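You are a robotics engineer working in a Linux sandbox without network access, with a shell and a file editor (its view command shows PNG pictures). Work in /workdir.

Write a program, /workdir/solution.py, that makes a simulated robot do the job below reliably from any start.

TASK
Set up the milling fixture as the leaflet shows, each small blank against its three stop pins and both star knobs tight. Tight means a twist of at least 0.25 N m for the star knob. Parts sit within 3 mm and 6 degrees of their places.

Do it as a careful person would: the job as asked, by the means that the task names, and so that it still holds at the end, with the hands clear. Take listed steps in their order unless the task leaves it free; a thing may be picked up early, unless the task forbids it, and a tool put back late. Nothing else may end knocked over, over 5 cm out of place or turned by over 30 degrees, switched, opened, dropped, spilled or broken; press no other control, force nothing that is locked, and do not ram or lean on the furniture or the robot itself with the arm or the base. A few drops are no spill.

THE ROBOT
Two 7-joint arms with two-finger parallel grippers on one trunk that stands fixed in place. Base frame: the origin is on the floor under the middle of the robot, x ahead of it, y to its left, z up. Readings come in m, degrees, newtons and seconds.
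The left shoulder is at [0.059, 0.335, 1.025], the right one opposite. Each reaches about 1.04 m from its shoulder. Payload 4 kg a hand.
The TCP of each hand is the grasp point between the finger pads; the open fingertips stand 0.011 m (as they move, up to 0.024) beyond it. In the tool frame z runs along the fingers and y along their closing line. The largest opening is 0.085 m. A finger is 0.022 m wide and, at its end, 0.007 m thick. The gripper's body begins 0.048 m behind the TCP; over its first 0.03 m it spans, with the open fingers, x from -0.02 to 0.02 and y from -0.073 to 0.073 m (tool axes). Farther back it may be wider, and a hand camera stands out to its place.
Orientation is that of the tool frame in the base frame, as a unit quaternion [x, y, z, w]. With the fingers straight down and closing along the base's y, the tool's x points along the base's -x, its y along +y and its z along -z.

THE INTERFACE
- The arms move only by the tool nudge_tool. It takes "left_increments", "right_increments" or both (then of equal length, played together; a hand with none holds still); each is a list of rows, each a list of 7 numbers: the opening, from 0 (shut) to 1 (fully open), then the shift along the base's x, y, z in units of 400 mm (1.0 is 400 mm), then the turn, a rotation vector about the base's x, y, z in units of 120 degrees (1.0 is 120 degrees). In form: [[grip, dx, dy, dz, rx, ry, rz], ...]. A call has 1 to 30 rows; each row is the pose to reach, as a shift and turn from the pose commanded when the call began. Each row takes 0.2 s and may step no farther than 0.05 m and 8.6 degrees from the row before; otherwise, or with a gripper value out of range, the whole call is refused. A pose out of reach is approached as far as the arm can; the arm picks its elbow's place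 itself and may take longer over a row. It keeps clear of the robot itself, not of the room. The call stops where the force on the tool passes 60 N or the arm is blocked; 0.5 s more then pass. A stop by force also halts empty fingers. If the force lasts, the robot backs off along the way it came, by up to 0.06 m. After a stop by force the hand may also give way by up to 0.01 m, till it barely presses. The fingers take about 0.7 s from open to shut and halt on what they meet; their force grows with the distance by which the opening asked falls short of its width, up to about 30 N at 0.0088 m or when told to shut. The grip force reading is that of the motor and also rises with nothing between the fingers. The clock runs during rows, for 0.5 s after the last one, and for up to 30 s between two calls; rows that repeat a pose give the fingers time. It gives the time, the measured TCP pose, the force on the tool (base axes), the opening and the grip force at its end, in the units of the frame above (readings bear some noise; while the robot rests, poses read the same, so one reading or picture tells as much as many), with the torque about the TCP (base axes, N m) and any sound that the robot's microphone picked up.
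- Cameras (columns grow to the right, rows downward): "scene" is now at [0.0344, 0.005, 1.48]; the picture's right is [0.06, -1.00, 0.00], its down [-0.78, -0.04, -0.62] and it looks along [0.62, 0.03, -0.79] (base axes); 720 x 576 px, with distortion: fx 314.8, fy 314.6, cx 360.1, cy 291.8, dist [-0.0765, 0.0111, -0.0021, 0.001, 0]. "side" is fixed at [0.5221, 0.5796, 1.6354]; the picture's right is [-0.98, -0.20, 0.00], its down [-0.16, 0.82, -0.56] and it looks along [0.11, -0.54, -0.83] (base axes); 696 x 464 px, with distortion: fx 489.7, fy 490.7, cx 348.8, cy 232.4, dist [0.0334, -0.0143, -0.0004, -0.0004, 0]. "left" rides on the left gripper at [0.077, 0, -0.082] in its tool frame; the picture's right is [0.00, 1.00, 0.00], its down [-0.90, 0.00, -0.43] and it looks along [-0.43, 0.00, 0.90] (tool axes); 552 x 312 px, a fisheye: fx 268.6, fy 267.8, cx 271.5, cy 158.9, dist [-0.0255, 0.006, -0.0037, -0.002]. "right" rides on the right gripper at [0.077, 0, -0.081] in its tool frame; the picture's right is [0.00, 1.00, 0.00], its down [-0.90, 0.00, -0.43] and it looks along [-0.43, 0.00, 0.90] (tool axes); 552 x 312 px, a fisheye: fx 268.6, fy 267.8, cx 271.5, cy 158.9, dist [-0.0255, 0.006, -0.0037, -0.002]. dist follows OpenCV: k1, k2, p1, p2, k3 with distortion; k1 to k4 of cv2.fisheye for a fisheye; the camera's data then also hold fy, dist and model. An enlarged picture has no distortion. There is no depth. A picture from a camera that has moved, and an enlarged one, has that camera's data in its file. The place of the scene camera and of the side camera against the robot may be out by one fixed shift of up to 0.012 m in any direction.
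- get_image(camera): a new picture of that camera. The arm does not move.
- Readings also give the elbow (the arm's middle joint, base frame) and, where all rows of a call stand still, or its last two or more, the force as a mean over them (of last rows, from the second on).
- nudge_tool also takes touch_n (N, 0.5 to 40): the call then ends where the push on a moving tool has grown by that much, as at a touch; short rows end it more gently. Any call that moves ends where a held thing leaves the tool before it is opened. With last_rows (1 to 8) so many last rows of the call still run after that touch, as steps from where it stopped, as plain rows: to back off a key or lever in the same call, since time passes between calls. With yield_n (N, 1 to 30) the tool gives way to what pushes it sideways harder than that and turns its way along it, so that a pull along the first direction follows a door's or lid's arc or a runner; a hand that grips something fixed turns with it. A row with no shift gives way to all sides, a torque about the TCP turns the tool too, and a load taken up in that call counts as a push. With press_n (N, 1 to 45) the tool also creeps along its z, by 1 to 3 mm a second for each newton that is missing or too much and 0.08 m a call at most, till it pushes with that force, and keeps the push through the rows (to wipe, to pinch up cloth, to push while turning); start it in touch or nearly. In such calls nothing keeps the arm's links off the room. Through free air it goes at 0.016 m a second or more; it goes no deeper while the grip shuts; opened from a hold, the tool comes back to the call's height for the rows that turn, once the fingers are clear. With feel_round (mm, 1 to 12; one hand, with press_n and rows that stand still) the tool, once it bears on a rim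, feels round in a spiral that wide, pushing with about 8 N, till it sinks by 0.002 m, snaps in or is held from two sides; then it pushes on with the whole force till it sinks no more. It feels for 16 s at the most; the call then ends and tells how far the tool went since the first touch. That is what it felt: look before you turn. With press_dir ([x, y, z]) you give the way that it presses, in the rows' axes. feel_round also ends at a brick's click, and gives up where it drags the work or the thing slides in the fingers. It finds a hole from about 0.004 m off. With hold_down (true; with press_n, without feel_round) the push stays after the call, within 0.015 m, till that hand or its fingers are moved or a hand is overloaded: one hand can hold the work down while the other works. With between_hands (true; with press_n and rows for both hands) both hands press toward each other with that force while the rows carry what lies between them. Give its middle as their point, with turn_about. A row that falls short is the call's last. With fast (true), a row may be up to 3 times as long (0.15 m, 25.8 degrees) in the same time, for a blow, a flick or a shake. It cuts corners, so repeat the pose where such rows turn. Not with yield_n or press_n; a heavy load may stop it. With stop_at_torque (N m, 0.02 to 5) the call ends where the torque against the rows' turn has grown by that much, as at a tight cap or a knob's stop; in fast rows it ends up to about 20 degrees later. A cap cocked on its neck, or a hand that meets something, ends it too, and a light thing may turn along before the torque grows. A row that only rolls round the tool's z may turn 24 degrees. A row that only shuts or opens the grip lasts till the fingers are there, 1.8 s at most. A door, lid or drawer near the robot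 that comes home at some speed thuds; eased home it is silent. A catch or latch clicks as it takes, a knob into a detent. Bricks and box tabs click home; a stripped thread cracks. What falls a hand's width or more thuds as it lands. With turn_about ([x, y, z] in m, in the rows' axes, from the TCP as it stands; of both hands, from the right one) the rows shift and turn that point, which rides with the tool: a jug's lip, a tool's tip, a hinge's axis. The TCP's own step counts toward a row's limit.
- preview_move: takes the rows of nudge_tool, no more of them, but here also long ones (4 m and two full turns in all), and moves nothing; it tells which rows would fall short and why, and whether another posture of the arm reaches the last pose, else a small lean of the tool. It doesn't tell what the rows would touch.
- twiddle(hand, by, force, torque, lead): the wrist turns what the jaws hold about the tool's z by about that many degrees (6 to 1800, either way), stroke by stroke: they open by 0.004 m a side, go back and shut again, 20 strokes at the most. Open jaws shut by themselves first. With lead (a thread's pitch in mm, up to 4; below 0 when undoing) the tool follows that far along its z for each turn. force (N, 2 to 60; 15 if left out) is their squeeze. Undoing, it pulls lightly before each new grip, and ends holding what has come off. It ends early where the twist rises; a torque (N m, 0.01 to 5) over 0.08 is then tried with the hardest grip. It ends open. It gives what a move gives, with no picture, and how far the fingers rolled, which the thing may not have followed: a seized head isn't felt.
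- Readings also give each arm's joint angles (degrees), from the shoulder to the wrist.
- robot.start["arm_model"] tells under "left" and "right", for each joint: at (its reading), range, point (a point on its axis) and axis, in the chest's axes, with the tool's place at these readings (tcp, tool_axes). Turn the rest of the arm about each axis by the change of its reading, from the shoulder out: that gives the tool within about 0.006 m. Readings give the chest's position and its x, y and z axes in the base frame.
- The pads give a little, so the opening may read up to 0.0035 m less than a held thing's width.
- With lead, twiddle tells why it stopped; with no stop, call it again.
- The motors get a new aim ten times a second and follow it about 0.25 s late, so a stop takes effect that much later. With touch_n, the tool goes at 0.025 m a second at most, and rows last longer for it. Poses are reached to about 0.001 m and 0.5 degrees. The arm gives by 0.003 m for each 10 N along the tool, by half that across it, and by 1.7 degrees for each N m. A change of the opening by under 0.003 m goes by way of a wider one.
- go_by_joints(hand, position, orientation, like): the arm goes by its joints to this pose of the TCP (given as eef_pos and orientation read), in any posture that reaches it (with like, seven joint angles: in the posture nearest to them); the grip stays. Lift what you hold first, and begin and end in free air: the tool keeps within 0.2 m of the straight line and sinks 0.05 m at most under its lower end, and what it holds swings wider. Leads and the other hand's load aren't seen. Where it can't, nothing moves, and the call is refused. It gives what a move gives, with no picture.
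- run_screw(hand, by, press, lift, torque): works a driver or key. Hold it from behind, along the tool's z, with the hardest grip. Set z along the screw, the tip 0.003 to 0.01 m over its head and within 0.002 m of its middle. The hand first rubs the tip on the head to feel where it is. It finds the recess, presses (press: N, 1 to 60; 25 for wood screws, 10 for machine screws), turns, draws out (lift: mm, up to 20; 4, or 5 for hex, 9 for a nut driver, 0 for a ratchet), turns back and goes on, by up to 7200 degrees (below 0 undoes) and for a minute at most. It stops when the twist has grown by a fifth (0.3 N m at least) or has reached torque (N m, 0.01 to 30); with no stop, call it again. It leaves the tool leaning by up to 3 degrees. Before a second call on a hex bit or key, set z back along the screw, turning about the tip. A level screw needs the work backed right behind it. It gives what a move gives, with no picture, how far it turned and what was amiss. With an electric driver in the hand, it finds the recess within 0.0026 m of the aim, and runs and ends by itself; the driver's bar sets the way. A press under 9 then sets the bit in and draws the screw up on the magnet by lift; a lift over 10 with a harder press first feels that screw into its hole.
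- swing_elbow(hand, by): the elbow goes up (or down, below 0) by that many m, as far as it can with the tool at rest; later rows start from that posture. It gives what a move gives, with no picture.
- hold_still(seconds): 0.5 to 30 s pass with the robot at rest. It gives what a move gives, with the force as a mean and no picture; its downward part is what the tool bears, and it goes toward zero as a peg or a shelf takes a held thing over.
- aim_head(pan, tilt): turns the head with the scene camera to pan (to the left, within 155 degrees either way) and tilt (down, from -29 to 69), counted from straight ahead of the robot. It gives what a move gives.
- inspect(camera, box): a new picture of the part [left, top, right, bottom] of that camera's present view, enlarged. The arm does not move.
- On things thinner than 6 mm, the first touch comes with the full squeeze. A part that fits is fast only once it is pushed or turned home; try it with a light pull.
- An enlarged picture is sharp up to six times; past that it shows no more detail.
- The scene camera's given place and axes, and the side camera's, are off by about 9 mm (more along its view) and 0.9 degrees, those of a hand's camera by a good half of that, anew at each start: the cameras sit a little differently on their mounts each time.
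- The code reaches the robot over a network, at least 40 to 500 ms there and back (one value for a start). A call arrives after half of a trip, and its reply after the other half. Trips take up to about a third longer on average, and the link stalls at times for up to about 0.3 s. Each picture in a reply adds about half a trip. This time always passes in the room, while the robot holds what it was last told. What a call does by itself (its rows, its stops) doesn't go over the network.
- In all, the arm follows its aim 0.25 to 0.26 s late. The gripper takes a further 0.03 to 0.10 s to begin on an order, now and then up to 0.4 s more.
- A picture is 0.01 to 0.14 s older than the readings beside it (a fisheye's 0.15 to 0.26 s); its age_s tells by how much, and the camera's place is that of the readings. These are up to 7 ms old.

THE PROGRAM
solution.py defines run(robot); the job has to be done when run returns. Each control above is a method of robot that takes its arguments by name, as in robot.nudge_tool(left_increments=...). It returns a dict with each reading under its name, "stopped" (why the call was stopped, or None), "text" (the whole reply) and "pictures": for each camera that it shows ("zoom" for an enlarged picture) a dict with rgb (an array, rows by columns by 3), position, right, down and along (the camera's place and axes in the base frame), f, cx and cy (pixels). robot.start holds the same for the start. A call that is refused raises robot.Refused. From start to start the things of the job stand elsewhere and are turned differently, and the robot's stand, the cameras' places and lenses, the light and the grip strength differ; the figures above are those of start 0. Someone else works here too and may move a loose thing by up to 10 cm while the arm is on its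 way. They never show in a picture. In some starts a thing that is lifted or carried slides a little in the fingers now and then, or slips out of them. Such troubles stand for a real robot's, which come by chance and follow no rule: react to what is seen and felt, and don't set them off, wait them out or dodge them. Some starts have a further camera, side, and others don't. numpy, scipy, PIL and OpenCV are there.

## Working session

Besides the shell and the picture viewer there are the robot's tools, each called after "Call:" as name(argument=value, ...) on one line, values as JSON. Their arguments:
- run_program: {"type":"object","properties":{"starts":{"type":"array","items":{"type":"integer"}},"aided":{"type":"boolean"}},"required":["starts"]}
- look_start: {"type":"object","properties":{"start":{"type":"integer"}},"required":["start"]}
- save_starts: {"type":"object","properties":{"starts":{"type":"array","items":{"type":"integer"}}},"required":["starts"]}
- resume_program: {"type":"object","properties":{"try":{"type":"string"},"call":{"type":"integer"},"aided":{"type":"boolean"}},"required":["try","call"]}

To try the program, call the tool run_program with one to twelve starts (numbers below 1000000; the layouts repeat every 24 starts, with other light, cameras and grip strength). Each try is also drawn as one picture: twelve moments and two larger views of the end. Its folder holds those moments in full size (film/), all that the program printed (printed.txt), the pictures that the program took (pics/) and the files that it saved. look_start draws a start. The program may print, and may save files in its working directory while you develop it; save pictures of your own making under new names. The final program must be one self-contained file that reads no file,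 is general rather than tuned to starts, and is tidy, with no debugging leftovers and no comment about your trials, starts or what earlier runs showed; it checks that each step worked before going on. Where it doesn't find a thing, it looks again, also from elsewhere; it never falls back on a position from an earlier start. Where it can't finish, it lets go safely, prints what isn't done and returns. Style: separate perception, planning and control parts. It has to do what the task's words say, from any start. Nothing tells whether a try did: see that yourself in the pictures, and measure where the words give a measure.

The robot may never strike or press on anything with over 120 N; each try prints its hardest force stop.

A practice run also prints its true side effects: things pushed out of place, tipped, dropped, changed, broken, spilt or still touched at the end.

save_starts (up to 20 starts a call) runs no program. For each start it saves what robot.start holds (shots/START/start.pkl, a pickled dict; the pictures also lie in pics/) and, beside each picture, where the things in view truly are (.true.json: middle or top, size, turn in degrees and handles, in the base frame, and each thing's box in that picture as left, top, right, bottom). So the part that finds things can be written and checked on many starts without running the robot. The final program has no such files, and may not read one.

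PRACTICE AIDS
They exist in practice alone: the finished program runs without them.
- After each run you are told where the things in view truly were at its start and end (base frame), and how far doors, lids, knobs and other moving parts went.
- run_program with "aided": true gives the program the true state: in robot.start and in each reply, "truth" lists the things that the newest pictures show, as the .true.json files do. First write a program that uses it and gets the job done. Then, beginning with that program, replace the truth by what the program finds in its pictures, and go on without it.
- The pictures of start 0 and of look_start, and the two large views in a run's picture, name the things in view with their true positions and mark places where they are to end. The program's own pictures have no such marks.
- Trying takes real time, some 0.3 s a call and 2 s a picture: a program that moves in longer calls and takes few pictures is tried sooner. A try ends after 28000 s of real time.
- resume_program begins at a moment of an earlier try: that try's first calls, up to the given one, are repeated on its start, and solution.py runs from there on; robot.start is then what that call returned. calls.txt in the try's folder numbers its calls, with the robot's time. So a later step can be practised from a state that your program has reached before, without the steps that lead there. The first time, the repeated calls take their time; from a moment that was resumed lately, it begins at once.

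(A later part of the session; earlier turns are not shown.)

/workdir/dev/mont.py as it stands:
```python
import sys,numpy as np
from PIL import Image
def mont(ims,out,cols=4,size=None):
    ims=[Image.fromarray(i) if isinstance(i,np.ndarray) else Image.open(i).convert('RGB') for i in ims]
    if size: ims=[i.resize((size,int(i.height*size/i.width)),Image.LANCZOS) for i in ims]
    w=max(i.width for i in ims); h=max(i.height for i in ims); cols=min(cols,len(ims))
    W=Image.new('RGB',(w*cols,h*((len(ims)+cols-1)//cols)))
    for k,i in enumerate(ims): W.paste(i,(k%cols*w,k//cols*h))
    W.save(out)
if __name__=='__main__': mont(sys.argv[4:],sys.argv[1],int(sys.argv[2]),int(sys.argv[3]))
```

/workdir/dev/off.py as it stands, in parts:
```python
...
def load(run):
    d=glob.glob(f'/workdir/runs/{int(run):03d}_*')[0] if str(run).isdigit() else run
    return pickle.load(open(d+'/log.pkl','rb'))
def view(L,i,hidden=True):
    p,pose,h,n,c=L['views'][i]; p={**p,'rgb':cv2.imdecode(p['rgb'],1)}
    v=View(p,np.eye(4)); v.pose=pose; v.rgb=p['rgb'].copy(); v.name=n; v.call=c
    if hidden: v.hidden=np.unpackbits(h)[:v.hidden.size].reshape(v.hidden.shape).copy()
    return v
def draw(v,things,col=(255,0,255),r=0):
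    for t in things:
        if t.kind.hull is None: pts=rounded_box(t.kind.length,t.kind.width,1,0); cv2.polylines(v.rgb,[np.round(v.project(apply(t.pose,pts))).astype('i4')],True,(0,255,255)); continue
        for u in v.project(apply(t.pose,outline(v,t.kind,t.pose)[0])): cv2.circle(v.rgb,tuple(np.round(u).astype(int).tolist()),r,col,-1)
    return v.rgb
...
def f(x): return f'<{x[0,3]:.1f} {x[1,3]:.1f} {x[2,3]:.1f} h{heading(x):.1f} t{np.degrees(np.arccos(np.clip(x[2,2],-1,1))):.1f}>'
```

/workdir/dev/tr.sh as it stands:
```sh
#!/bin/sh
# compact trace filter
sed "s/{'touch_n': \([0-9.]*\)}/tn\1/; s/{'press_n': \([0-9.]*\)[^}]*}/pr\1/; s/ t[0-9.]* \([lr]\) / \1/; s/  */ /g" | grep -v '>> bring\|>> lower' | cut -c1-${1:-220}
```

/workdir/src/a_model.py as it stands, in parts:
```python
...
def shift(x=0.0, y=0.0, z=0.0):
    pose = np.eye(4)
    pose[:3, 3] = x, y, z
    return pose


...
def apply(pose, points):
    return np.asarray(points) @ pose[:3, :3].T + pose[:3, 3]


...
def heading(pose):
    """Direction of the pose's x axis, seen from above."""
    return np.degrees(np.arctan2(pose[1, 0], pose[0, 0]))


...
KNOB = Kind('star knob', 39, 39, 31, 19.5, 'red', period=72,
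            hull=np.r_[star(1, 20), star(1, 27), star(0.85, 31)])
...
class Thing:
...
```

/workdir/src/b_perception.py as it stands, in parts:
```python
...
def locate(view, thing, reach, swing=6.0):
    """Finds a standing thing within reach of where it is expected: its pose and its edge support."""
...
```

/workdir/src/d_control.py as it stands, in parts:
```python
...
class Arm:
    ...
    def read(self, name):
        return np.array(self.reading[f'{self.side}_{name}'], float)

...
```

Call:
run_program(starts=[0,3,4,7,10,11,27,28], aided=true)

```text
start 0: the program ran to its end; ended at 975 s after 535 calls; force stops 0; side effects: none; picture: runs/015_start0/film.png
truly, at the start (base frame, m): rest button middle [0.57, 0.342, 0.759], turned -76.0 degrees; rest button middle [0.581, 0.297, 0.759], turned -76.0 degrees; rest button middle [0.592, 0.253, 0.759], turned -76.0 degrees; rest button middle [0.614, 0.353, 0.759], turned -76.0 degrees; rest button middle [0.625, 0.308, 0.759], turned -76.0 degrees; rest button middle [0.636, 0.264, 0.759], turned -76.0 degrees; stop pin middle [0.548, -0.147, 0.767], turned -81.0 degrees; stop pin middle [0.555, -0.193, 0.767], turned -81.0 degrees; stop pin middle [0.563, -0.238, 0.767], turned -81.0 degrees; stop pin middle [0.594, -0.14, 0.767], turned -81.0 degrees; stop pin middle [0.601, -0.185, 0.767], turned -81.0 degrees; stop pin middle [0.608, -0.231, 0.767], turned -81.0 degrees; small blank middle [0.802, 0.229, 0.75], turned -87.0 degrees; bridge clamp middle [0.843, 0.314, 0.747], turned 28.0 degrees; thick washer middle [0.569, 0.07, 0.754], turned -105.0 degrees; small blank middle [0.742, -0.128, 0.75], turned -92.0 degrees
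truly, at the end (base frame, m): rest button middle [0.755, 0.0, 0.764], turned -61.0 degrees; rest button middle [0.755, 0.08, 0.764], turned -105.0 degrees; rest button middle [0.689, 0.08, 0.764], turned -75.0 degrees; rest button middle [0.689, 0.0, 0.764], turned -62.0 degrees; rest button middle [0.723, -0.014, 0.764], turned -61.0 degrees; rest button middle [0.723, 0.094, 0.764], turned -106.0 degrees; stop pin middle [0.782, -0.004, 0.773], turned -44.0 degrees; stop pin middle [0.689, -0.033, 0.773], turned -31.0 degrees; stop pin middle [0.689, 0.112, 0.773], turned -44.0 degrees; stop pin middle [0.759, 0.112, 0.773], turned -30.0 degrees; stop pin middle [0.759, -0.033, 0.773], turned -76.0 degrees; stop pin middle [0.781, 0.084, 0.773], turned -46.0 degrees; small blank middle [0.725, 0.083, 0.786], turned -90.0 degrees; bridge clamp middle [0.757, 0.039, 0.803], turned -90.0 degrees; thick washer middle [0.757, 0.039, 0.812], turned -120.0 degrees; small blank middle [0.726, -0.005, 0.786], turned -90.0 degrees
real 1133s cpu 15s

start 3: the program ran to its end; ended at 989 s after 521 calls; force stops 0; side effects: none; picture: runs/015_start3/film.png
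truly, at the start (base frame, m): rest button middle [0.572, 0.35, 0.759], turned -78.0 degrees; rest button middle [0.581, 0.305, 0.759], turned -78.0 degrees; rest button middle [0.591, 0.26, 0.759], turned -78.0 degrees; rest button middle [0.617, 0.359, 0.759], turned -78.0 degrees; rest button middle [0.627, 0.314, 0.759], turned -78.0 degrees; rest button middle [0.636, 0.269, 0.759], turned -78.0 degrees; stop pin middle [0.545, -0.161, 0.767], turned -86.0 degrees; stop pin middle [0.549, -0.206, 0.767], turned -86.0 degrees; stop pin middle [0.552, -0.252, 0.767], turned -86.0 degrees; stop pin middle [0.591, -0.157, 0.767], turned -86.0 degrees; stop pin middle [0.594, -0.203, 0.767], turned -86.0 degrees; stop pin middle [0.598, -0.249, 0.767], turned -86.0 degrees; small blank middle [0.773, 0.219, 0.75], turned -108.0 degrees; bridge clamp middle [0.796, 0.354, 0.747], turned -11.0 degrees; thick washer middle [0.609, 0.07, 0.754], turned -97.0 degrees; small blank middle [0.798, -0.132, 0.75], turned -99.0 degrees
truly, at the end (base frame, m): rest button middle [0.723, 0.094, 0.764], turned -106.0 degrees; rest button middle [0.755, 0.0, 0.764], turned -61.0 degrees; rest button middle [0.755, 0.08, 0.764], turned -105.0 degrees; rest button middle [0.689, 0.08, 0.764], turned -92.0 degrees; rest button middle [0.723, -0.014, 0.764], turned -60.0 degrees; rest button middle [0.689, 0.0, 0.764], turned -62.0 degrees; stop pin middle [0.781, 0.084, 0.773], turned -59.0 degrees; stop pin middle [0.689, 0.113, 0.773], turned -59.0 degrees; stop pin middle [0.759, -0.032, 0.773], turned -75.0 degrees; stop pin middle [0.759, 0.113, 0.773], turned -60.0 degrees; stop pin middle [0.689, -0.032, 0.773], turned -45.0 degrees; stop pin middle [0.781, -0.004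, 0.773], turned -60.0 degrees; small blank middle [0.725, 0.085, 0.786], turned -90.0 degrees; bridge clamp middle [0.757, 0.04, 0.803], turned -89.0 degrees; thick washer middle [0.757, 0.04, 0.812], turned -120.0 degrees; small blank middle [0.725, -0.004, 0.786], turned -90.0 degrees
real 1190s cpu 15s

start 4: the program ran to its end; ended at 1048 s after 561 calls; force stops 0; side effects: none; picture: runs/015_start4/film.png
truly, at the start (base frame, m): rest button middle [0.583, 0.341, 0.759], turned -105.0 degrees; rest button middle [0.571, 0.297, 0.759], turned -105.0 degrees; rest button middle [0.559, 0.253, 0.759], turned -105.0 degrees; rest button middle [0.628, 0.329, 0.759], turned -105.0 degrees; rest button middle [0.616, 0.285, 0.759], turned -105.0 degrees; rest button middle [0.603, 0.241, 0.759], turned -105.0 degrees; stop pin middle [0.561, -0.156, 0.767], turned -93.0 degrees; stop pin middle [0.558, -0.202, 0.767], turned -93.0 degrees; stop pin middle [0.556, -0.248, 0.767], turned -93.0 degrees; stop pin middle [0.607, -0.158, 0.767], turned -93.0 degrees; stop pin middle [0.604, -0.204, 0.767], turned -93.0 degrees; stop pin middle [0.602, -0.25, 0.767], turned -93.0 degrees; small blank middle [0.738, 0.227, 0.75], turned -111.0 degrees; bridge clamp middle [0.822, 0.307, 0.747], turned 13.0 degrees; thick washer middle [0.546, 0.075, 0.754], turned -92.0 degrees; small blank middle [0.772, -0.156, 0.75], turned -100.0 degrees
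truly, at the end (base frame, m): rest button middle [0.723, -0.014, 0.764], turned -87.0 degrees; rest button middle [0.689, 0.0, 0.765], turned -91.0 degrees; rest button middle [0.723, 0.094, 0.764], turned -120.0 degrees; rest button middle [0.668, 0.415, 0.748], turned -153.0 degrees; rest button middle [0.755, 0.08, 0.764], turned -135.0 degrees; rest button middle [0.755, 0.0, 0.764], turned -137.0 degrees; stop pin middle [0.759, 0.113, 0.773], turned -60.0 degrees; stop pin middle [0.689, -0.033, 0.773], turned -40.0 degrees; stop pin middle [0.689, 0.113, 0.773], turned -58.0 degrees; stop pin middle [0.781, -0.004, 0.773], turned -61.0 degrees; stop pin middle [0.782, 0.084, 0.773], turned -59.0 degrees; stop pin middle [0.759, -0.033, 0.773], turned -89.0 degrees; small blank middle [0.726, 0.085, 0.786], turned -90.0 degrees; bridge clamp middle [0.757, 0.04, 0.803], turned -89.0 degrees; thick washer middle [0.757, 0.04, 0.812], turned -119.0 degrees; small blank middle [0.724, -0.005, 0.786], turned -89.0 degrees
a part slipped out of the fingers
no way to take a rest button
real 1243s cpu 18s

start 7: the program ran to its end; ended at 1096 s after 574 calls; force stops 0; side effects: none; picture: runs/015_start7/film.png
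truly, at the start (base frame, m): rest button middle [0.642, 0.379, 0.759], turned -93.0 degrees; rest button middle [0.639, 0.333, 0.759], turned -93.0 degrees; rest button middle [0.637, 0.288, 0.759], turned -93.0 degrees; rest button middle [0.688, 0.377, 0.759], turned -93.0 degrees; rest button middle [0.685, 0.331, 0.759], turned -93.0 degrees; rest button middle [0.683, 0.285, 0.759], turned -93.0 degrees; stop pin middle [0.581, -0.16, 0.767], turned -99.0 degrees; stop pin middle [0.574, -0.205, 0.767], turned -99.0 degrees; stop pin middle [0.566, -0.251, 0.767], turned -99.0 degrees; stop pin middle [0.626, -0.167, 0.767], turned -99.0 degrees; stop pin middle [0.619, -0.213, 0.767], turned -99.0 degrees; stop pin middle [0.612, -0.258, 0.767], turned -99.0 degrees; small blank middle [0.888, 0.214, 0.75], turned -126.0 degrees; bridge clamp middle [0.855, 0.343, 0.747], turned -14.0 degrees; thick washer middle [0.595, 0.059, 0.754], turned -121.0 degrees; small blank middle [0.719, -0.162, 0.75], turned -87.0 degrees
truly, at the end (base frame, m): rest button middle [0.668, 0.353, 0.769], turned 47.0 degrees; rest button middle [0.755, 0.08, 0.764], turned -119.0 degrees; rest button middle [0.723, -0.014, 0.764], turned -74.0 degrees; rest button middle [0.723, 0.094, 0.764], turned -120.0 degrees; rest button middle [0.689, 0.0, 0.765], turned -75.0 degrees; rest button middle [0.755, 0.0, 0.764], turned -75.0 degrees; stop pin middle [0.759, 0.112, 0.773], turned -75.0 degrees; stop pin middle [0.689, -0.032, 0.773], turned -60.0 degrees; stop pin middle [0.689, 0.112, 0.773], turned -60.0 degrees; stop pin middle [0.782, -0.004, 0.773], turned -78.0 degrees; stop pin middle [0.759, -0.032, 0.773], turned -88.0 degrees; stop pin middle [0.781, 0.084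, 0.773], turned -57.0 degrees; small blank middle [0.726, -0.003, 0.786], turned -89.0 degrees; bridge clamp middle [0.757, 0.041, 0.803], turned -90.0 degrees; thick washer middle [0.693, 0.04, 0.813], turned -120.0 degrees; small blank middle [0.72, 0.07, 0.786], turned -94.0 degrees
a part slipped out of the fingers
no way to take a rest button
the star knob did not come tight
the star knob did not come tight
no way to take a star knob
no way to take a star knob
real 1561s cpu 24s

start 10: the program ran to its end; ended at 1122 s after 624 calls; force stops 0; side effects: none; picture: runs/015_start10/film.png
truly, at the start (base frame, m): rest button middle [0.598, 0.349, 0.759], turned -115.0 degrees; rest button middle [0.578, 0.307, 0.759], turned -115.0 degrees; rest button middle [0.558, 0.266, 0.759], turned -115.0 degrees; rest button middle [0.639, 0.329, 0.759], turned -115.0 degrees; rest button middle [0.62, 0.287, 0.759], turned -115.0 degrees; rest button middle [0.6, 0.246, 0.759], turned -115.0 degrees; stop pin middle [0.577, -0.188, 0.767], turned -82.0 degrees; stop pin middle [0.583, -0.233, 0.767], turned -82.0 degrees; stop pin middle [0.589, -0.279, 0.767], turned -82.0 degrees; stop pin middle [0.622, -0.182, 0.767], turned -82.0 degrees; stop pin middle [0.629, -0.227, 0.767], turned -82.0 degrees; stop pin middle [0.635, -0.273, 0.767], turned -82.0 degrees; small blank middle [0.778, 0.249, 0.75], turned -100.0 degrees; bridge clamp middle [0.791, 0.354, 0.747], turned 24.0 degrees; thick washer middle [0.619, 0.056, 0.754], turned -88.0 degrees; small blank middle [0.766, -0.124, 0.75], turned -119.0 degrees
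truly, at the end (base frame, m): rest button middle [0.689, 0.0, 0.764], turned -106.0 degrees; rest button middle [0.689, 0.08, 0.764], turned -118.0 degrees; rest button middle [0.723, -0.014, 0.764], turned -88.0 degrees; rest button middle [0.755, 0.08, 0.764], turned -149.0 degrees; rest button middle [0.723, 0.094, 0.764], turned -135.0 degrees; rest button middle [0.755, 0.0, 0.764], turned -150.0 degrees; stop pin middle [0.689, -0.033, 0.773], turned -45.0 degrees; stop pin middle [0.759, -0.032, 0.773], turned -76.0 degrees; stop pin middle [0.689, 0.112, 0.773], turned -46.0 degrees; stop pin middle [0.759, 0.112, 0.773], turned -44.0 degrees; stop pin middle [0.781, -0.004, 0.773], turned -60.0 degrees; stop pin middle [0.782, 0.084, 0.773], turned -45.0 degrees; small blank middle [0.726, 0.084, 0.786], turned -90.0 degrees; bridge clamp middle [0.757, 0.04, 0.803], turned -90.0 degrees; thick washer middle [0.756, 0.04, 0.812], turned -120.0 degrees; small blank middle [0.725, -0.005, 0.786], turned -90.0 degrees
the star knob did not come tight
no way to take a star knob
real 1454s cpu 18s

start 11: the program ran to its end; ended at 1300 s after 633 calls; force stops 0; side effects: none; picture: runs/015_start11/film.png
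truly, at the start (base frame, m): rest button middle [0.556, 0.334, 0.759], turned -81.0 degrees; rest button middle [0.562, 0.288, 0.759], turned -81.0 degrees; rest button middle [0.569, 0.243, 0.759], turned -81.0 degrees; rest button middle [0.601, 0.34, 0.759], turned -81.0 degrees; rest button middle [0.608, 0.295, 0.759], turned -81.0 degrees; rest button middle [0.615, 0.249, 0.759], turned -81.0 degrees; stop pin middle [0.597, -0.183, 0.767], turned -63.0 degrees; stop pin middle [0.618, -0.224, 0.767], turned -63.0 degrees; stop pin middle [0.639, -0.265, 0.767], turned -63.0 degrees; stop pin middle [0.638, -0.162, 0.767], turned -63.0 degrees; stop pin middle [0.659, -0.203, 0.767], turned -63.0 degrees; stop pin middle [0.68, -0.244, 0.767], turned -63.0 degrees; small blank middle [0.729, 0.21, 0.75], turned -95.0 degrees; bridge clamp middle [0.725, 0.294, 0.747], turned 3.0 degrees; thick washer middle [0.543, 0.074, 0.754], turned -91.0 degrees; small blank middle [0.825, -0.162, 0.75], turned -90.0 degrees
truly, at the end (base frame, m): rest button middle [0.723, 0.094, 0.765], turned -105.0 degrees; rest button middle [0.723, -0.014, 0.765], turned -60.0 degrees; rest button middle [0.755, 0.0, 0.765], turned -119.0 degrees; rest button middle [0.689, 0.08, 0.764], turned -90.0 degrees; rest button middle [0.755, 0.08, 0.764], turned -104.0 degrees; rest button middle [0.689, 0.0, 0.765], turned -63.0 degrees; stop pin middle [0.759, -0.032, 0.773], turned -60.0 degrees; stop pin middle [0.689, 0.113, 0.773], turned -33.0 degrees; stop pin middle [0.689, -0.032, 0.773], turned -15.0 degrees; stop pin middle [0.759, 0.114, 0.776], turned -32.0 degrees; stop pin middle [0.782, 0.084, 0.773], turned -32.0 degrees; stop pin middle [0.781, -0.004, 0.773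], turned -46.0 degrees; small blank middle [0.726, 0.085, 0.788], turned -89.0 degrees; bridge clamp middle [0.757, 0.04, 0.797], turned -90.0 degrees; thick washer middle [0.757, 0.04, 0.807], turned -121.0 degrees; small blank middle [0.921, -0.189, 0.75], turned -88.0 degrees
the small blank is not where it was
no way to take a small blank
real 1507s cpu 18s

start 27: the program ran to its end; ended at 1204 s after 631 calls; force stops 0; side effects: none; picture: runs/015_start27/film.png
truly, at the start (base frame, m): rest button middle [0.572, 0.35, 0.759], turned -78.0 degrees; rest button middle [0.581, 0.305, 0.759], turned -78.0 degrees; rest button middle [0.591, 0.26, 0.759], turned -78.0 degrees; rest button middle [0.617, 0.359, 0.759], turned -78.0 degrees; rest button middle [0.627, 0.314, 0.759], turned -78.0 degrees; rest button middle [0.636, 0.269, 0.759], turned -78.0 degrees; stop pin middle [0.545, -0.161, 0.767], turned -86.0 degrees; stop pin middle [0.549, -0.206, 0.767], turned -86.0 degrees; stop pin middle [0.552, -0.252, 0.767], turned -86.0 degrees; stop pin middle [0.591, -0.157, 0.767], turned -86.0 degrees; stop pin middle [0.594, -0.203, 0.767], turned -86.0 degrees; stop pin middle [0.598, -0.249, 0.767], turned -86.0 degrees; small blank middle [0.773, 0.219, 0.75], turned -108.0 degrees; bridge clamp middle [0.796, 0.354, 0.747], turned -11.0 degrees; thick washer middle [0.609, 0.07, 0.754], turned -97.0 degrees; small blank middle [0.798, -0.132, 0.75], turned -99.0 degrees
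truly, at the end (base frame, m): rest button middle [0.755, 0.08, 0.764], turned -106.0 degrees; rest button middle [0.755, 0.0, 0.764], turned -60.0 degrees; rest button middle [0.723, 0.094, 0.764], turned -106.0 degrees; rest button middle [0.689, 0.08, 0.764], turned -91.0 degrees; rest button middle [0.723, -0.014, 0.764], turned -60.0 degrees; rest button middle [0.689, 0.0, 0.764], turned -61.0 degrees; stop pin middle [0.781, 0.084, 0.773], turned -59.0 degrees; stop pin middle [0.782, -0.004, 0.773], turned -76.0 degrees; stop pin middle [0.759, -0.032, 0.773], turned -75.0 degrees; stop pin middle [0.759, 0.113, 0.773], turned -61.0 degrees; stop pin middle [0.689, -0.032, 0.773], turned -45.0 degrees; stop pin middle [0.689, 0.113, 0.773], turned -46.0 degrees; small blank middle [0.724, 0.085, 0.786], turned -90.0 degrees; bridge clamp middle [0.756, 0.039, 0.803], turned -90.0 degrees; thick washer middle [0.757, 0.04, 0.812], turned -122.0 degrees; small blank middle [0.726, -0.004, 0.786], turned -90.0 degrees
the small blank is not where it was
the star knob did not come tight
no way to take a star knob
real 1513s cpu 21s

start 28: the program ran to its end; ended at 1127 s after 567 calls; force stops 0; side effects: none; picture: runs/015_start28/film.png
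truly, at the start (base frame, m): rest button middle [0.583, 0.341, 0.759], turned -105.0 degrees; rest button middle [0.571, 0.297, 0.759], turned -105.0 degrees; rest button middle [0.559, 0.253, 0.759], turned -105.0 degrees; rest button middle [0.628, 0.329, 0.759], turned -105.0 degrees; rest button middle [0.616, 0.285, 0.759], turned -105.0 degrees; rest button middle [0.603, 0.241, 0.759], turned -105.0 degrees; stop pin middle [0.561, -0.156, 0.767], turned -93.0 degrees; stop pin middle [0.558, -0.202, 0.767], turned -93.0 degrees; stop pin middle [0.556, -0.248, 0.767], turned -93.0 degrees; stop pin middle [0.607, -0.158, 0.767], turned -93.0 degrees; stop pin middle [0.604, -0.204, 0.767], turned -93.0 degrees; stop pin middle [0.602, -0.25, 0.767], turned -93.0 degrees; small blank middle [0.738, 0.227, 0.75], turned -111.0 degrees; bridge clamp middle [0.822, 0.307, 0.747], turned 13.0 degrees; thick washer middle [0.546, 0.075, 0.754], turned -92.0 degrees; small blank middle [0.772, -0.156, 0.75], turned -100.0 degrees
truly, at the end (base frame, m): rest button middle [0.689, 0.0, 0.764], turned -89.0 degrees; rest button middle [0.755, 0.08, 0.764], turned -134.0 degrees; rest button middle [0.689, 0.08, 0.764], turned -105.0 degrees; rest button middle [0.723, -0.014, 0.764], turned -90.0 degrees; rest button middle [0.723, 0.094, 0.764], turned -134.0 degrees; rest button middle [0.755, 0.0, 0.764], turned -136.0 degrees; stop pin middle [0.759, 0.113, 0.773], turned -60.0 degrees; stop pin middle [0.689, -0.032, 0.773], turned -45.0 degrees; stop pin middle [0.689, 0.113, 0.773], turned -57.0 degrees; stop pin middle [0.782, -0.004, 0.773], turned -59.0 degrees; stop pin middle [0.782, 0.084, 0.773], turned -56.0 degrees; stop pin middle [0.759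, -0.032, 0.773], turned -89.0 degrees; small blank middle [0.727, 0.085, 0.786], turned -90.0 degrees; bridge clamp middle [0.757, 0.04, 0.803], turned -89.0 degrees; thick washer middle [0.757, 0.04, 0.812], turned -120.0 degrees; small blank middle [0.726, -0.004, 0.786], turned -90.0 degrees
the bridge clamp is not where it was
real 1318s cpu 18s
```

```bash
cd /workdir && cat > dev/slide.py <<'E'
"""in-hand truth vs. prediction at the in-hand picture"""
from off import *
import re
mid={'rest button':0,'stop pin':8.5,'small blank':10,'bridge clamp':7,'thick washer':2.5,'star knob':15}
for r in sys.argv[1:]:
    d='/workdir/runs/'+r; L=load(d); lines=open(d+'/trace.txt').read().split('\n'); out=[]
    for n,l in enumerate(lines):
        m=re.match(r'  = locate_in_hand view(\d+)',l)
        if not m: continue
        tool,w,h=L['tools'][int(m[1])]; p=apply(tool@h[4],[0,0,mid[h[0]]]); best=None
        for k in lines[max(0,n-8):n]:
            t=re.match(rf' +truth {h[0]} \[(.*?)\] yaw (\S+) tilt (\d+)',k)
            if t:
                e=np.array(eval(t[1]))*1000-p
                if np.linalg.norm(e)<25: best=(e,int(t[3]))
        if best and (np.linalg.norm(best[0])>2.2 or best[1]>2): out.append(f'v{m[1]} {h[0].split()[1]} {np.round(best[0],1)} t{best[1]}')
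    print(r,*out,sep=' | ')
E
cd dev; python3 slide.py 015_start{0,3,4,7,10,11,27,28} 011_start{1,5,8,9}; cd ..; for s in 4 7; do grep -B4 'bring Slipped\|pick Slipped' runs/015_start$s/trace.txt | dev/tr.sh; done; for s in 0 3 4 7 10 11 27 28; do echo -n "$s: "; grep '= lower' runs/015_start$s/trace.txt | awk '{printf "%s ", $(NF-1)}'; echo; done
```

```text
015_start0
015_start3
015_start4 | v23 button [ 1.2  0.4 -2.4] t0
015_start7 | v56 blank [ 0.6 -0.2 -3.9] t4
015_start10
015_start11 | v23 button [ 0.7  0.1 -3.4] t0
015_start27
015_start28
011_start1
011_start5
011_start8
011_start9
 truth rest button [0.628, 0.329, 0.779] yaw -105.0 tilt 0 
58 l n19 g0 d[ 96. -344.2 8.5] <651.0 237.5 886.3 h3.4 t21.9> F [-1.4 -5.3 1. ] T [0.48, -0.05, 0.16] w0.0/26 q [13, 34, 4, 94, 4, 29, -17] STOP the held thing left the tool 
 truth rest button [0.665, 0.414, 0.748] yaw -153.0 tilt 90 
!! bring Slipped a part slipped out of the fingers
 truth rest button [0.642, 0.379, 0.778] yaw -94.0 tilt 0 
103 l n14 g0 d[ 47. -296.2 8.8] <662.3 209.8 844.4 h-3.9 t29.0> F [-1.4 -3.7 -0.3] T [0.29, -0.04, 0.12] w0.0/16 q [15, 38, 3, 101, 13, 12, -21] STOP the held thing left the tool 
 truth rest button [0.668, 0.353, 0.769] yaw 47.0 tilt 180 
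!! bring Slipped a part slipped out of the fingers
0: 8.10 0.31 7.88 0.18 8.49 7.69 1.40 9.47 -0.33 8.21 8.31 0.01 0.57 -0.23 -0.16 0.01 0.20 0.01 0.20 0.70 0.80 0.08 0.30 -0.52 -1.01 7.42 7.40 
3: 0.85 -0.48 -0.10 -0.40 0.22 1.11 0.28 0.93 0.21 -0.22 6.90 1.00 -0.49 0.30 0.60 0.28 0.60 0.12 -0.30 7.62 7.32 
4: 0.49 1.39 -0.18 7.78 -0.22 -0.63 -0.56 0.13 8.69 -0.10 0.68 -0.39 0.23 0.60 0.90 1.87 -0.23 -0.11 -0.49 0.40 7.21 7.39 
7: 0.22 0.48 8.39 0.69 -0.31 -0.31 7.29 1.20 0.88 -0.03 -0.64 1.69 1.69 1.70 -0.27 0.09 7.10 0.70 0.40 0.31 -0.02 8.82 22.27 
10: 8.69 -0.42 8.31 6.91 0.41 8.10 8.60 7.70 -0.20 -0.10 9.22 8.05 0.03 -0.49 0.66 8.89 0.50 -0.41 -0.17 -0.48 0.39 1.29 1.99 1.00 24.19 1.60 -0.40 0.62 0.31 7.28 7.90 
11: 8.21 0.21 0.28 2.40 2.40 2.30 0.49 -0.20 -0.30 0.10 -0.50 8.94 0.95 0.42 -0.50 0.37 0.40 1.21 -0.22 -0.52 -0.01 7.21 7.32 
27: -0.11 -0.18 7.40 0.30 -0.50 8.89 8.51 1.29 -0.26 -0.18 8.18 -0.53 9.50 -0.50 -0.23 -0.51 -0.60 0.60 0.30 0.75 0.43 -1.21 0.09 7.49 7.41 
28: 0.62 -0.33 0.01 0.28 0.62 0.93 0.57 0.48 7.27 -0.14 0.04 0.38 -0.33 0.70 0.41 -0.05 0.22 -0.23 -0.71 7.33 7.74 
```

```bash
cd /workdir && cat > dev/knob.py <<'E'
import re,sys
for r in sys.argv[1:]:
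    T=open(f'/workdir/runs/{r}/trace.txt').read()
    for seg in T.split('>> screw_down')[1:]:
        seg=re.split(r'## snapshot|!! |>> fit',seg)[0]
        rows=re.findall(r' n(\d+) g0 d.*?<\S+ \S+ (\S+) h(\S+).*?F \[(.*?)\] T \[.*?, .*?, (.*?)\] w([\d.]+)(.*)',seg)
        rows=[x for x in rows if int(x[0])>2]
        print(r,len(rows),' '.join(f"{float(x[4])*100:.0f}{'s' if int(x[0])<6 else ''}{'!' if 'STOP' in x[6] else ''}" for x in rows))
        if len(rows)>60 or '-v' in r: print('   Fz',' '.join(f"{float(x[3].split()[2]):.0f}" for x in rows)); print('   w',' '.join(f"{float(x[5]):.0f}" for x in rows[:30])); print('   z',' '.join(x[1] for x in rows[:8]), [x[3] for x in rows[:5]])
E
python3 dev/knob.py 015_start{0,3,4,7,10,27,28}
```

```text
015_start0 38 6 -3 1 -4 0 5 0 3 1 4 4 1 5 -1 3 1 0 -2 -2 1 0 0 0 0 4 8 -20! 31s 42s 46s 26s 34s 39s 21s 28s 39s 47s 50s
015_start0 33 -1 4 1 1 5 5 2 3 1 0 2 3 5 1 2 7 0 1 6 4 -1 0 0 -2 1 8 -16! 27s 32s 39s 35s 37s 62s
015_start3 34 0 3 3 -8 2 -5 0 -4 1 -1 5 3 -5 0 2 1 6 3 1 -1 4 -6 -6 3 2 10 12s 13s 15s 27s 29s 46s 46s 54s
015_start3 32 3 2 2 -5 -3 -6 -1 -6 -3 -3 -6 -2 -6 -4 2 2 4 -4 -6 -4 2 0 1 -5 -5 -12! 14s 13s 11s 31s 54s 48s
015_start4 32 -3 5 3 -3 1 1 5 0 -5 1 2 -1 -2 5 2 0 4 1 -2 -7 1 -4 -2 2 -3 6 -26! 34s 37s 37s 49s 63s
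015_start4 29 2 0 -5 0 -1 1 -6 -3 7 -2 0 -3 -4 -1 -1 -6 -5 -3 -5 1 -5 -2 -2 -3 6 -5! 50s 43s 50s
015_start7 70 0 2 5 2 -1 3 3 3 0 -1 0 6 -2 4 1 0 3 3 1 3 5 0 -2 0 2 4 -17! 28s 30s 38s 33s 38s 16s 7s 10s 20s 21s 28s 21s 8s 26s 30s 29s 20s 16s 5s 22s 17s 20s 28s 13s 8s 28s 32s 20s 14s 14s -2s 22s 17s 26s 14s 9s 22s 39s 34s 20s 19s -1s 16s
   Fz 3 3 3 0 1 -0 0 2 0 0 0 2 2 0 2 0 1 0 2 2 1 1 0 0 1 2 0 0 0 0 -0 -0 -0 0 0 0 -0 0 0 0 -0 -0 -0 0 0 0 -0 -0 0 -0 0 0 2 2 1 1 1 1 2 2 2 1 2 0 1 -0 0 0 0 1
   w 36 36 36 36 36 36 36 35 36 36 36 36 36 36 36 36 36 35 36 36 35 36 36 36 36 36 36 36 36 36
   z 863.5 861.6 858.3 861.1 860.8 861.0 860.4 860.9 ['-0.2 -2.9  3. ', ' 2.8 -1.8  3.3', '2.1 0.4 3.1', ' 1.8 -2.2  0.1', '-0.3 -2.5  1.2']
015_start7 70 -2 -26! 20s 22s 34s 36s 34s 27s 20s 8s 12s 43s 26s 21s 16s 24s 15s 28s 28s 23s 14s 12s 7s 33s 39s 8s 29s 17s 31s 27s 21s 13s 18s 8s 35s 30s 17s 28s 24s 9s 30s 21s 17s 18s 8s 24s 39s 20s 19s 25s 15s 25s 25s 19s 23s 14s 15s 31s 19s 15s 25s 12s 25s 29s 17s 15s 9s -5s 24s 22s
   Fz 5 1 -3 -2 -1 -1 -1 -0 0 0 -0 1 1 2 2 2 2 3 3 2 4 1 0 0 -0 0 2 2 2 2 1 1 0 -0 0 0 0 0 1 0 1 1 1 0 1 1 -0 1 2 0 0 1 1 1 0 -0 0 0 -0 0 0 0 1 1 2 1 1 0 1 -0
   w 36 36 36 36 37 37 37 37 37 37 36 36 37 37 37 36 36 36 37 37 37 37 36 37 37 37 36 36 36 37
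   z 875.5 857.9 857.9 858.2 858.1 858.2 858.1 858.1 ['-0.3 -1.1  5. ', ' 0.3 -0.4  1.4', ' 3.2 -5.1 -3.1', ' 0.3 -4.3 -2.4', '-0.  -4.1 -1. ']
015_start10 34 -6 2 4 0 -1 2 -1 5 2 7 -1 0 3 5 1 1 2 -2 0 0 2 -2 0 5 0 9 -19! 22s 32s 36s 33s 55s 33s 47s
015_start10 70 -1 1 0 6 6 2 4 4 1 2 7 -4 7 0 3 4 5 6 -4 -1 -6 1 5 1 -2 5 -24! 31s 41s 26s 28s 7s 22s 45s 48s 30s 11s 26s 13s 31s 33s 32s 23s 2s 22s 52s 34s 34s 21s 9s 14s 19s 43s 29s 18s 16s 48s 28s 19s 25s 31s 5s 32s 33s 31s 17s 16s 48s 37s 30s
   Fz 3 2 3 -0 -0 0 2 0 3 -0 2 -0 0 0 -0 1 2 0 2 2 -0 1 -0 -0 -0 2 1 -0 1 -0 1 0 0 1 0 0 1 2 0 -0 0 0 0 -0 0 -0 0 0 0 -0 -0 0 -0 0 1 1 1 2 2 1 0 -0 0 1 0 0 0 0 0 -0
   w 36 36 36 36 36 36 36 36 36 36 36 36 36 36 36 36 36 36 36 36 36 36 36 36 36 36 36 36 37 37
   z 861.5 860.1 858.9 858.0 858.9 858.4 860.1 859.6 ['-1.   2.5  2.6', '-0.9  2.8  2.5', '-1.8  2.5  2.8', ' 1.3  2.1 -0.1', ' 2.8  3.2 -0.1']
015_start27 30 3 -1 1 0 5 -3 -7 -1 -1 -1 0 -5 -2 -3 5 1 -1 -4 0 0 -2 -2 2 1 0 4 -24! 48s 45s 36s
015_start27 70 -3 1 -2 2 -2 0 -1 -2 -6 -7 2 -3 -1 -1 -6 1 -2 0 -4 4 -6 -5 1 -6 5 6 -22! 30s 33s 43s 37s 42s 39s 27s 18s 12s 7s 53s 29s 34s 28s 6s -1s -16s! 34s -1s 13s 36s 3s 36s 49s 26s 26s 4s 8s -12s! 47s 23s -4s 34s 9s 30s 36s 7s 23s 1s 12s 50s 34s 34s
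   Fz 2 2 3 -10 3 2 2 0 4 -0 3 0 2 0 2 2 0 0 -0 2 0 0 1 -0 0 -0 1 2 4 2 2 2 2 0 0 0 0 1 1 0 0 0 0 0 0 0 0 -0 0 1 2 1 2 1 2 1 1 0 -0 -0 -0 0 0 0 0 0 1 -0 -0 0
   w 36 36 36 36 36 36 36 36 36 36 36 36 36 36 36 36 36 36 36 36 36 36 36 36 36 36 36 36 36 36
   z 861.2 859.6 858.2 857.1 861.4 860.6 860.0 858.6 ['-1.   2.3  2.4', '-1.9  3.2  2.5', '-4.3  3.7  2.6', ' -2.4   4.  -10.5', '0.1 1.6 3. ']
015_start28 32 0 5 1 -3 -1 5 -1 2 -3 -4 -3 -3 -4 -8 0 5 1 -3 -1 -4 2 3 0 1 -3 10 -26! 30s 33s 30s 53s 52s
015_start28 52 -3 -2 2 0 -4 -5 3 -5 -2 2 4 4 2 -2 -6 2 0 3 4 2 6 3 -3 0 0 3! 26s 42s 21s 3s 26s 12s 30s 35s 25s 21s 4s 8s 36s 21s 16s 36s 30s 9s 22s 21s 25s 20s 15s 28s 54s 39s
```

```bash
cd /workdir/dev && grep -h -o "\['.*\]$" ../runs/01[1-5]_*/trace.txt | sed 's/[0-9.]\+/N/g' | sort | uniq -c | sort -rn | head; for r in 015_start{0,3,4,7,10,11,27,28} 011_start{1,5,8,9}; do echo -n "$r $(grep -o 'w1[56]\.[0-9]/[0-9]*' ../runs/$r/trace.txt | head -1);  "; done; python3 - <<'E'
from off import *
L=load('../runs/014_start1'); p=L['plate']; O=[]
for i in (0,1):
    v=view(L,i); pose,s=locate(v,Thing(KNOB,p@shift(32,0,50.5)),3,36); print(f(pose),s,heading(L['tools'][i][0])); O.append(draw(v,[Thing(KNOB,pose)],r=1))
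E
python3 slide.py 010_start4 009_start4 011_start3; grep -A22 'snapshot .* 11$' ../runs/015_start7/trace.txt | ./tr.sh 170 | tail -13;  grep -n 'truth stop pin.*0\.77[5-9]\]' ../runs/015_start11/trace.txt | tail -3
```

```text
015_start0 w15.8/30;  015_start3 w15.9/38;  015_start4 w15.6/32;  015_start7 w15.7/20;  015_start10 w16.0/28;  015_start11 w15.7/28;  015_start27 w15.5/33;  015_start28 w15.8/22;  011_start1 w16.1/43;  011_start5 w15.6/24;  011_start8 w16.1/33;  011_start9 w15.7/34;  <757.7 39.7 816.0 h10.1 t0.0> 0.9305555555555556 -10.448273591965293
<758.2 40.4 816.0 h-11.1 t0.0> 0.9583333333333334 31.508299925008476
010_start4
009_start4
011_start3
206 r n3 g0 d[0. 0. 0.] <722.3 -161.6 769.4 h3.4 t22.0> F [-0.2 0.1 0.1] T [0.0, -0.1, 0.04] w44.5/20 
207 r n3 g0 d[0. 0. 8.] <722.3 -162.1 778.0 h3.4 t22.0> F [ 0. 0.2 -2.4] T [0.03, 0.01, 0.0] w44.5/20 
 truth small blank [0.719, -0.162, 0.759] yaw -87.0 tilt 0 
208 r n13 g0 d[ 3.2 243.6 55.6] <726.7 83.6 833.8 h0.4 t21.8> F [ 0.1 0.2 -3.5] T [0.04, -0.01, 0.0] w44.5/20 q [39, 65, 8, 38, 6, 58, -39] 
 truth small blank [0.724, 0.084, 0.815] yaw -90.0 tilt 0 
 truth small blank [0.723, 0.084, 0.815] yaw -90.0 tilt 0 
 = locate_in_hand view53 <726.7 83.6 833.8 h0.4 t21.8> small blank<-14.1 -0.0 26.0 h-0.0 t22.0> -> (<-0.4 0.4 -1.2 h0.0 t0.2>, 0.88) 0.0s
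210 r n3 g0 d[ 0. 0. -7.] tn4.0 <726.7 82.4 825.8 h0.2 t21.7> F [ 0. 0.2 -2.9] T [-0.01, 0.02, -0.01] w44.5/20 
 truth small blank [0.723, 0.083, 0.807] yaw -90.0 tilt 0 
211 r n2 g0 d[-0.9 -0.5 0.1] <725.5 82.7 826.1 h-0.2 t21.8> F [ 0.1 -0.3 -1.7] T [-0.01, -0.03, -0.02] w44.5/20 
 truth small blank [0.722, 0.083, 0.807] yaw -90.0 tilt 0 
212 r n2 g0 d[ 0. -0.7 -0.2] <725.6 81.1 826.2 h-0.2 t21.8> F [-0.8 0. -2.7] T [0.04, -0.06, 0.01] w44.5/20 
 truth small blank [0.723, 0.081, 0.807] yaw -90.0 tilt 0 
800:      truth stop pin [0.759, 0.114, 0.775] yaw -32.0 tilt 9 
```

```bash
cd /workdir && sed -n '/snapshot .* 12$/,/snapshot .* 13$/p' runs/015_start11/trace.txt | grep -v 'truth rest' | dev/tr.sh 200 | tail -17; sed -n '/snapshot .* 13$/,$p' runs/015_start11/trace.txt | grep -m1 '  survey' | cut -c1-700;  sed -n '797,803p' runs/015_start11/trace.txt | dev/tr.sh 200;  grep -B9 'locate_in_hand view56' runs/015_start7/trace.txt | dev/tr.sh 200
```

```text
 truth small blank [0.723, 0.081, 0.814] yaw -90.0 tilt 0 
 = locate_in_hand view53 <722.8 81.4 833.4 h0.1 t14.9> small blank<-7.8 -0.0 27.7 h180.0 t15.0> -> (<-0.2 -0.7 0.0 h0.0 t0.1>, 0.81) 0.0s
210 l n3 g0 d[-0. 0.1 -7.1] tn4.0 <722.5 81.7 825.8 h0.1 t14.9> F [-0.5 0.4 -2.1] T [0.0, 0.01, 0.02] w44.1/28 
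 truth small blank [0.722, 0.082, 0.807] yaw -90.0 tilt 0 
211 l n11 g0 d[ 0. 0. -20.9] tn3.0 <722.2 81.9 805.3 h0.1 t14.9> F [-0. 0.1 -1.9] T [0.02, 0.01, -0.01] w44.1/27 
 truth small blank [0.722, 0.082, 0.786] yaw -90.0 tilt 0 
 = lower 776.10 3.00 -> 0.40 0.0s
212 l n8 g0 d[3.5 3.5 0. ] <726.4 85.7 805.3 h0.1 t14.9> F [-0.3 -1.1 -0.8] T [0.02, 0.02, -0.02] w44.1/27 
 truth stop pin [0.759, 0.113, 0.773] yaw -30.0 tilt 5 
 truth stop pin [0.782, 0.084, 0.773] yaw -31.0 tilt 4 
 truth small blank [0.726, 0.086, 0.786] yaw -90.0 tilt 0 
213 l n4 g0 d[0.3 0.3 0.2] <726.4 85.7 805.3 h0.1 t14.9> F [ 0.1 -1.2 -0.1] T [0.03, 0.02, -0.01] w44.1/28 
214 l n3 g51 d[0. 0. 0.] <726.5 86.1 805.2 h0.1 t14.9> F [ 0.2 -0.1 -0.3] T [0.01, 0.01, -0.01] w51.2/0 
 truth small blank [0.726, 0.085, 0.786] yaw -90.0 tilt 0 
215 l n5 g51 d[ 0. 0. 35.] <726.9 85.4 840.3 h0.1 t14.9> F [0.2 0.1 0.6] T [0.03, 0.0, -0.02] w51.2/0 
 = locate view54 small blank<724.8 84.4 777.1 h-0.1 t0.0> 4.00 6.00 -> (<726.5 85.8 777.1 h0.2 t0.0>, 0.63) 0.0s
## snapshot 216 13
  survey (view56, view57) rack<639.6 -213.6 740.6 h117.0 t0.0> rack<586.1 293.4 740.6 h98.5 t0.0> star knob<556.3 -46.4 740.6 h-26.6 t0.0> star knob<576.2 144.5 740.6 h-16.4 t0.0> bridge clamp<810.7 -276.5 740.6 h163.8 t0.0> bridge clamp<726.8 295.8 740.6 h3.0 t0.0> small blank<920.1 -187.9 740.6 h2.1 t0.0> washer tray<542.8 45.9 740.6 h88.8 t0.0> thick washer<542.2 16.9 752.6 h88.8 t0.0> thick washer<543.4 74.9 752.6 h88.8 t0.0> backdrop<969.7 143.4 740.6 h90.0 t0.0> 0 0
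579 l n2 g48 d[0. 0. 0.] <691.8 46.6 855.1 h-65.7 t22.3> F [ 0.6 -1.1 0.5] T [0.02, -0.01, -0.02] w48.9/0 
580 l n10 g48 d[-4.3 -4.4 0.1] <687.5 41.5 855.7 h6.5 t22.1> F [-0.2 0.3 -0.7] T [-0.01, -0.02, -0.01] w48.9/0 
581 l n2 g0 d[0. 0. 0.] <687.8 40.5 856.3 h6.4 t22.1> F [ 0.2 -0.7 0.1] T [0.0, 0.04, 0.01] w35.9/27 
 truth stop pin [0.759, 0.114, 0.775] yaw -32.0 tilt 9 
582 l n11 g0 d[ 4.3 4.3 -0.1] {'stop_at_torque': 0.35} <691.9 45.4 856.1 h-66.1 t22.3> F [ 1.3 -2.9 0.1] T [0.11, -0.07, 0.03] w35.9/28 
583 l n2 g48 d[0. 0. 0.] <692.0 45.9 856.2 h-66.1 t22.3> F [ 0.6 -0.6 -0.3] T [0.02, 0.0, 0.02] w48.0/0 
584 l n10 g48 d[-4.3 -4.2 -0.1] <688.7 41.3 855.7 h5.9 t22.2> F [-0.2 -0.5 0.6] T [-0.01, 0.01, -0.02] w48.0/0 
220 l n17 g60 d[ 388.4 -236.4 -196.2] <889.2 211.9 804.5 h-35.9 t28.9> F [ 0.3 -0.1 -0.1] T [-0.01, 0.01, 0.0] w60.2/0 q [-3, 75, -26, 28, 10, 53, 33] 
 = locate view55 small blank<887.5 214.6 740.0 h143.9 t0.0> 7.00 6.00 -> (<887.0 214.3 740.0 h143.9 t0.0>, 1.00) 0.1s
222 l n9 g60 d[ -0.6 0. -35.1] tn5.0 <887.4 213.6 768.8 h-35.9 t29.0> F [-1. 0.1 0.4] T [-0.01, 0.02, -0.04] w60.2/0 
223 l n3 g0 d[0. 0. 0.] <887.5 213.6 769.0 h-36.0 t29.0> F [0.1 0.2 0.3] T [-0.08, -0.07, -0.03] w44.0/20 
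224 l n3 g0 d[0. 0. 8.] <888.0 213.7 776.0 h-35.9 t28.9> F [ 0. 0.8 -2.6] T [0.04, 0.0, 0.01] w44.0/20 
 truth small blank [0.888, 0.214, 0.757] yaw -126.0 tilt 0 
225 l n17 g0 d[-164.8 -214.8 55.7] <722.3 -1.8 830.9 h0.1 t29.0> F [ 0.2 -0.3 -3. ] T [0.0, -0.01, -0.02] w44.0/19 q [35, 54, 6, 67, 18, 34, -46] 
 truth small blank [0.722, -0.002, 0.808] yaw -90.0 tilt 4 
 = locate_in_hand view56 <722.3 -1.8 830.9 h0.1 t29.0> small blank<-14.8 -0.0 24.9 h180.0 t29.0> -> (<-0.8 -0.3 -5.3 h0.0 t3.0>, 1.00) 0.0s
```

```bash
cd /workdir; ls; ls dev dev/src; wc -l dev/src/*; cat dev/src/a_model.py
```

```text
__pycache__
dev
pics
runs
shots
solution.py
src
start0
dev:
base.py
build.sh
cal0.py
core.py
ed.py
knob.py
meas.py
mont.py
off.py
plan_test.py
resume.py
show.py
slide.py
surv.py
tr.sh
wrap.pyls: cannot access 'dev/src': No such file or directory
wc: 'dev/src/*': No such file or directory
cat: dev/src/a_model.py: No such file or directory
```

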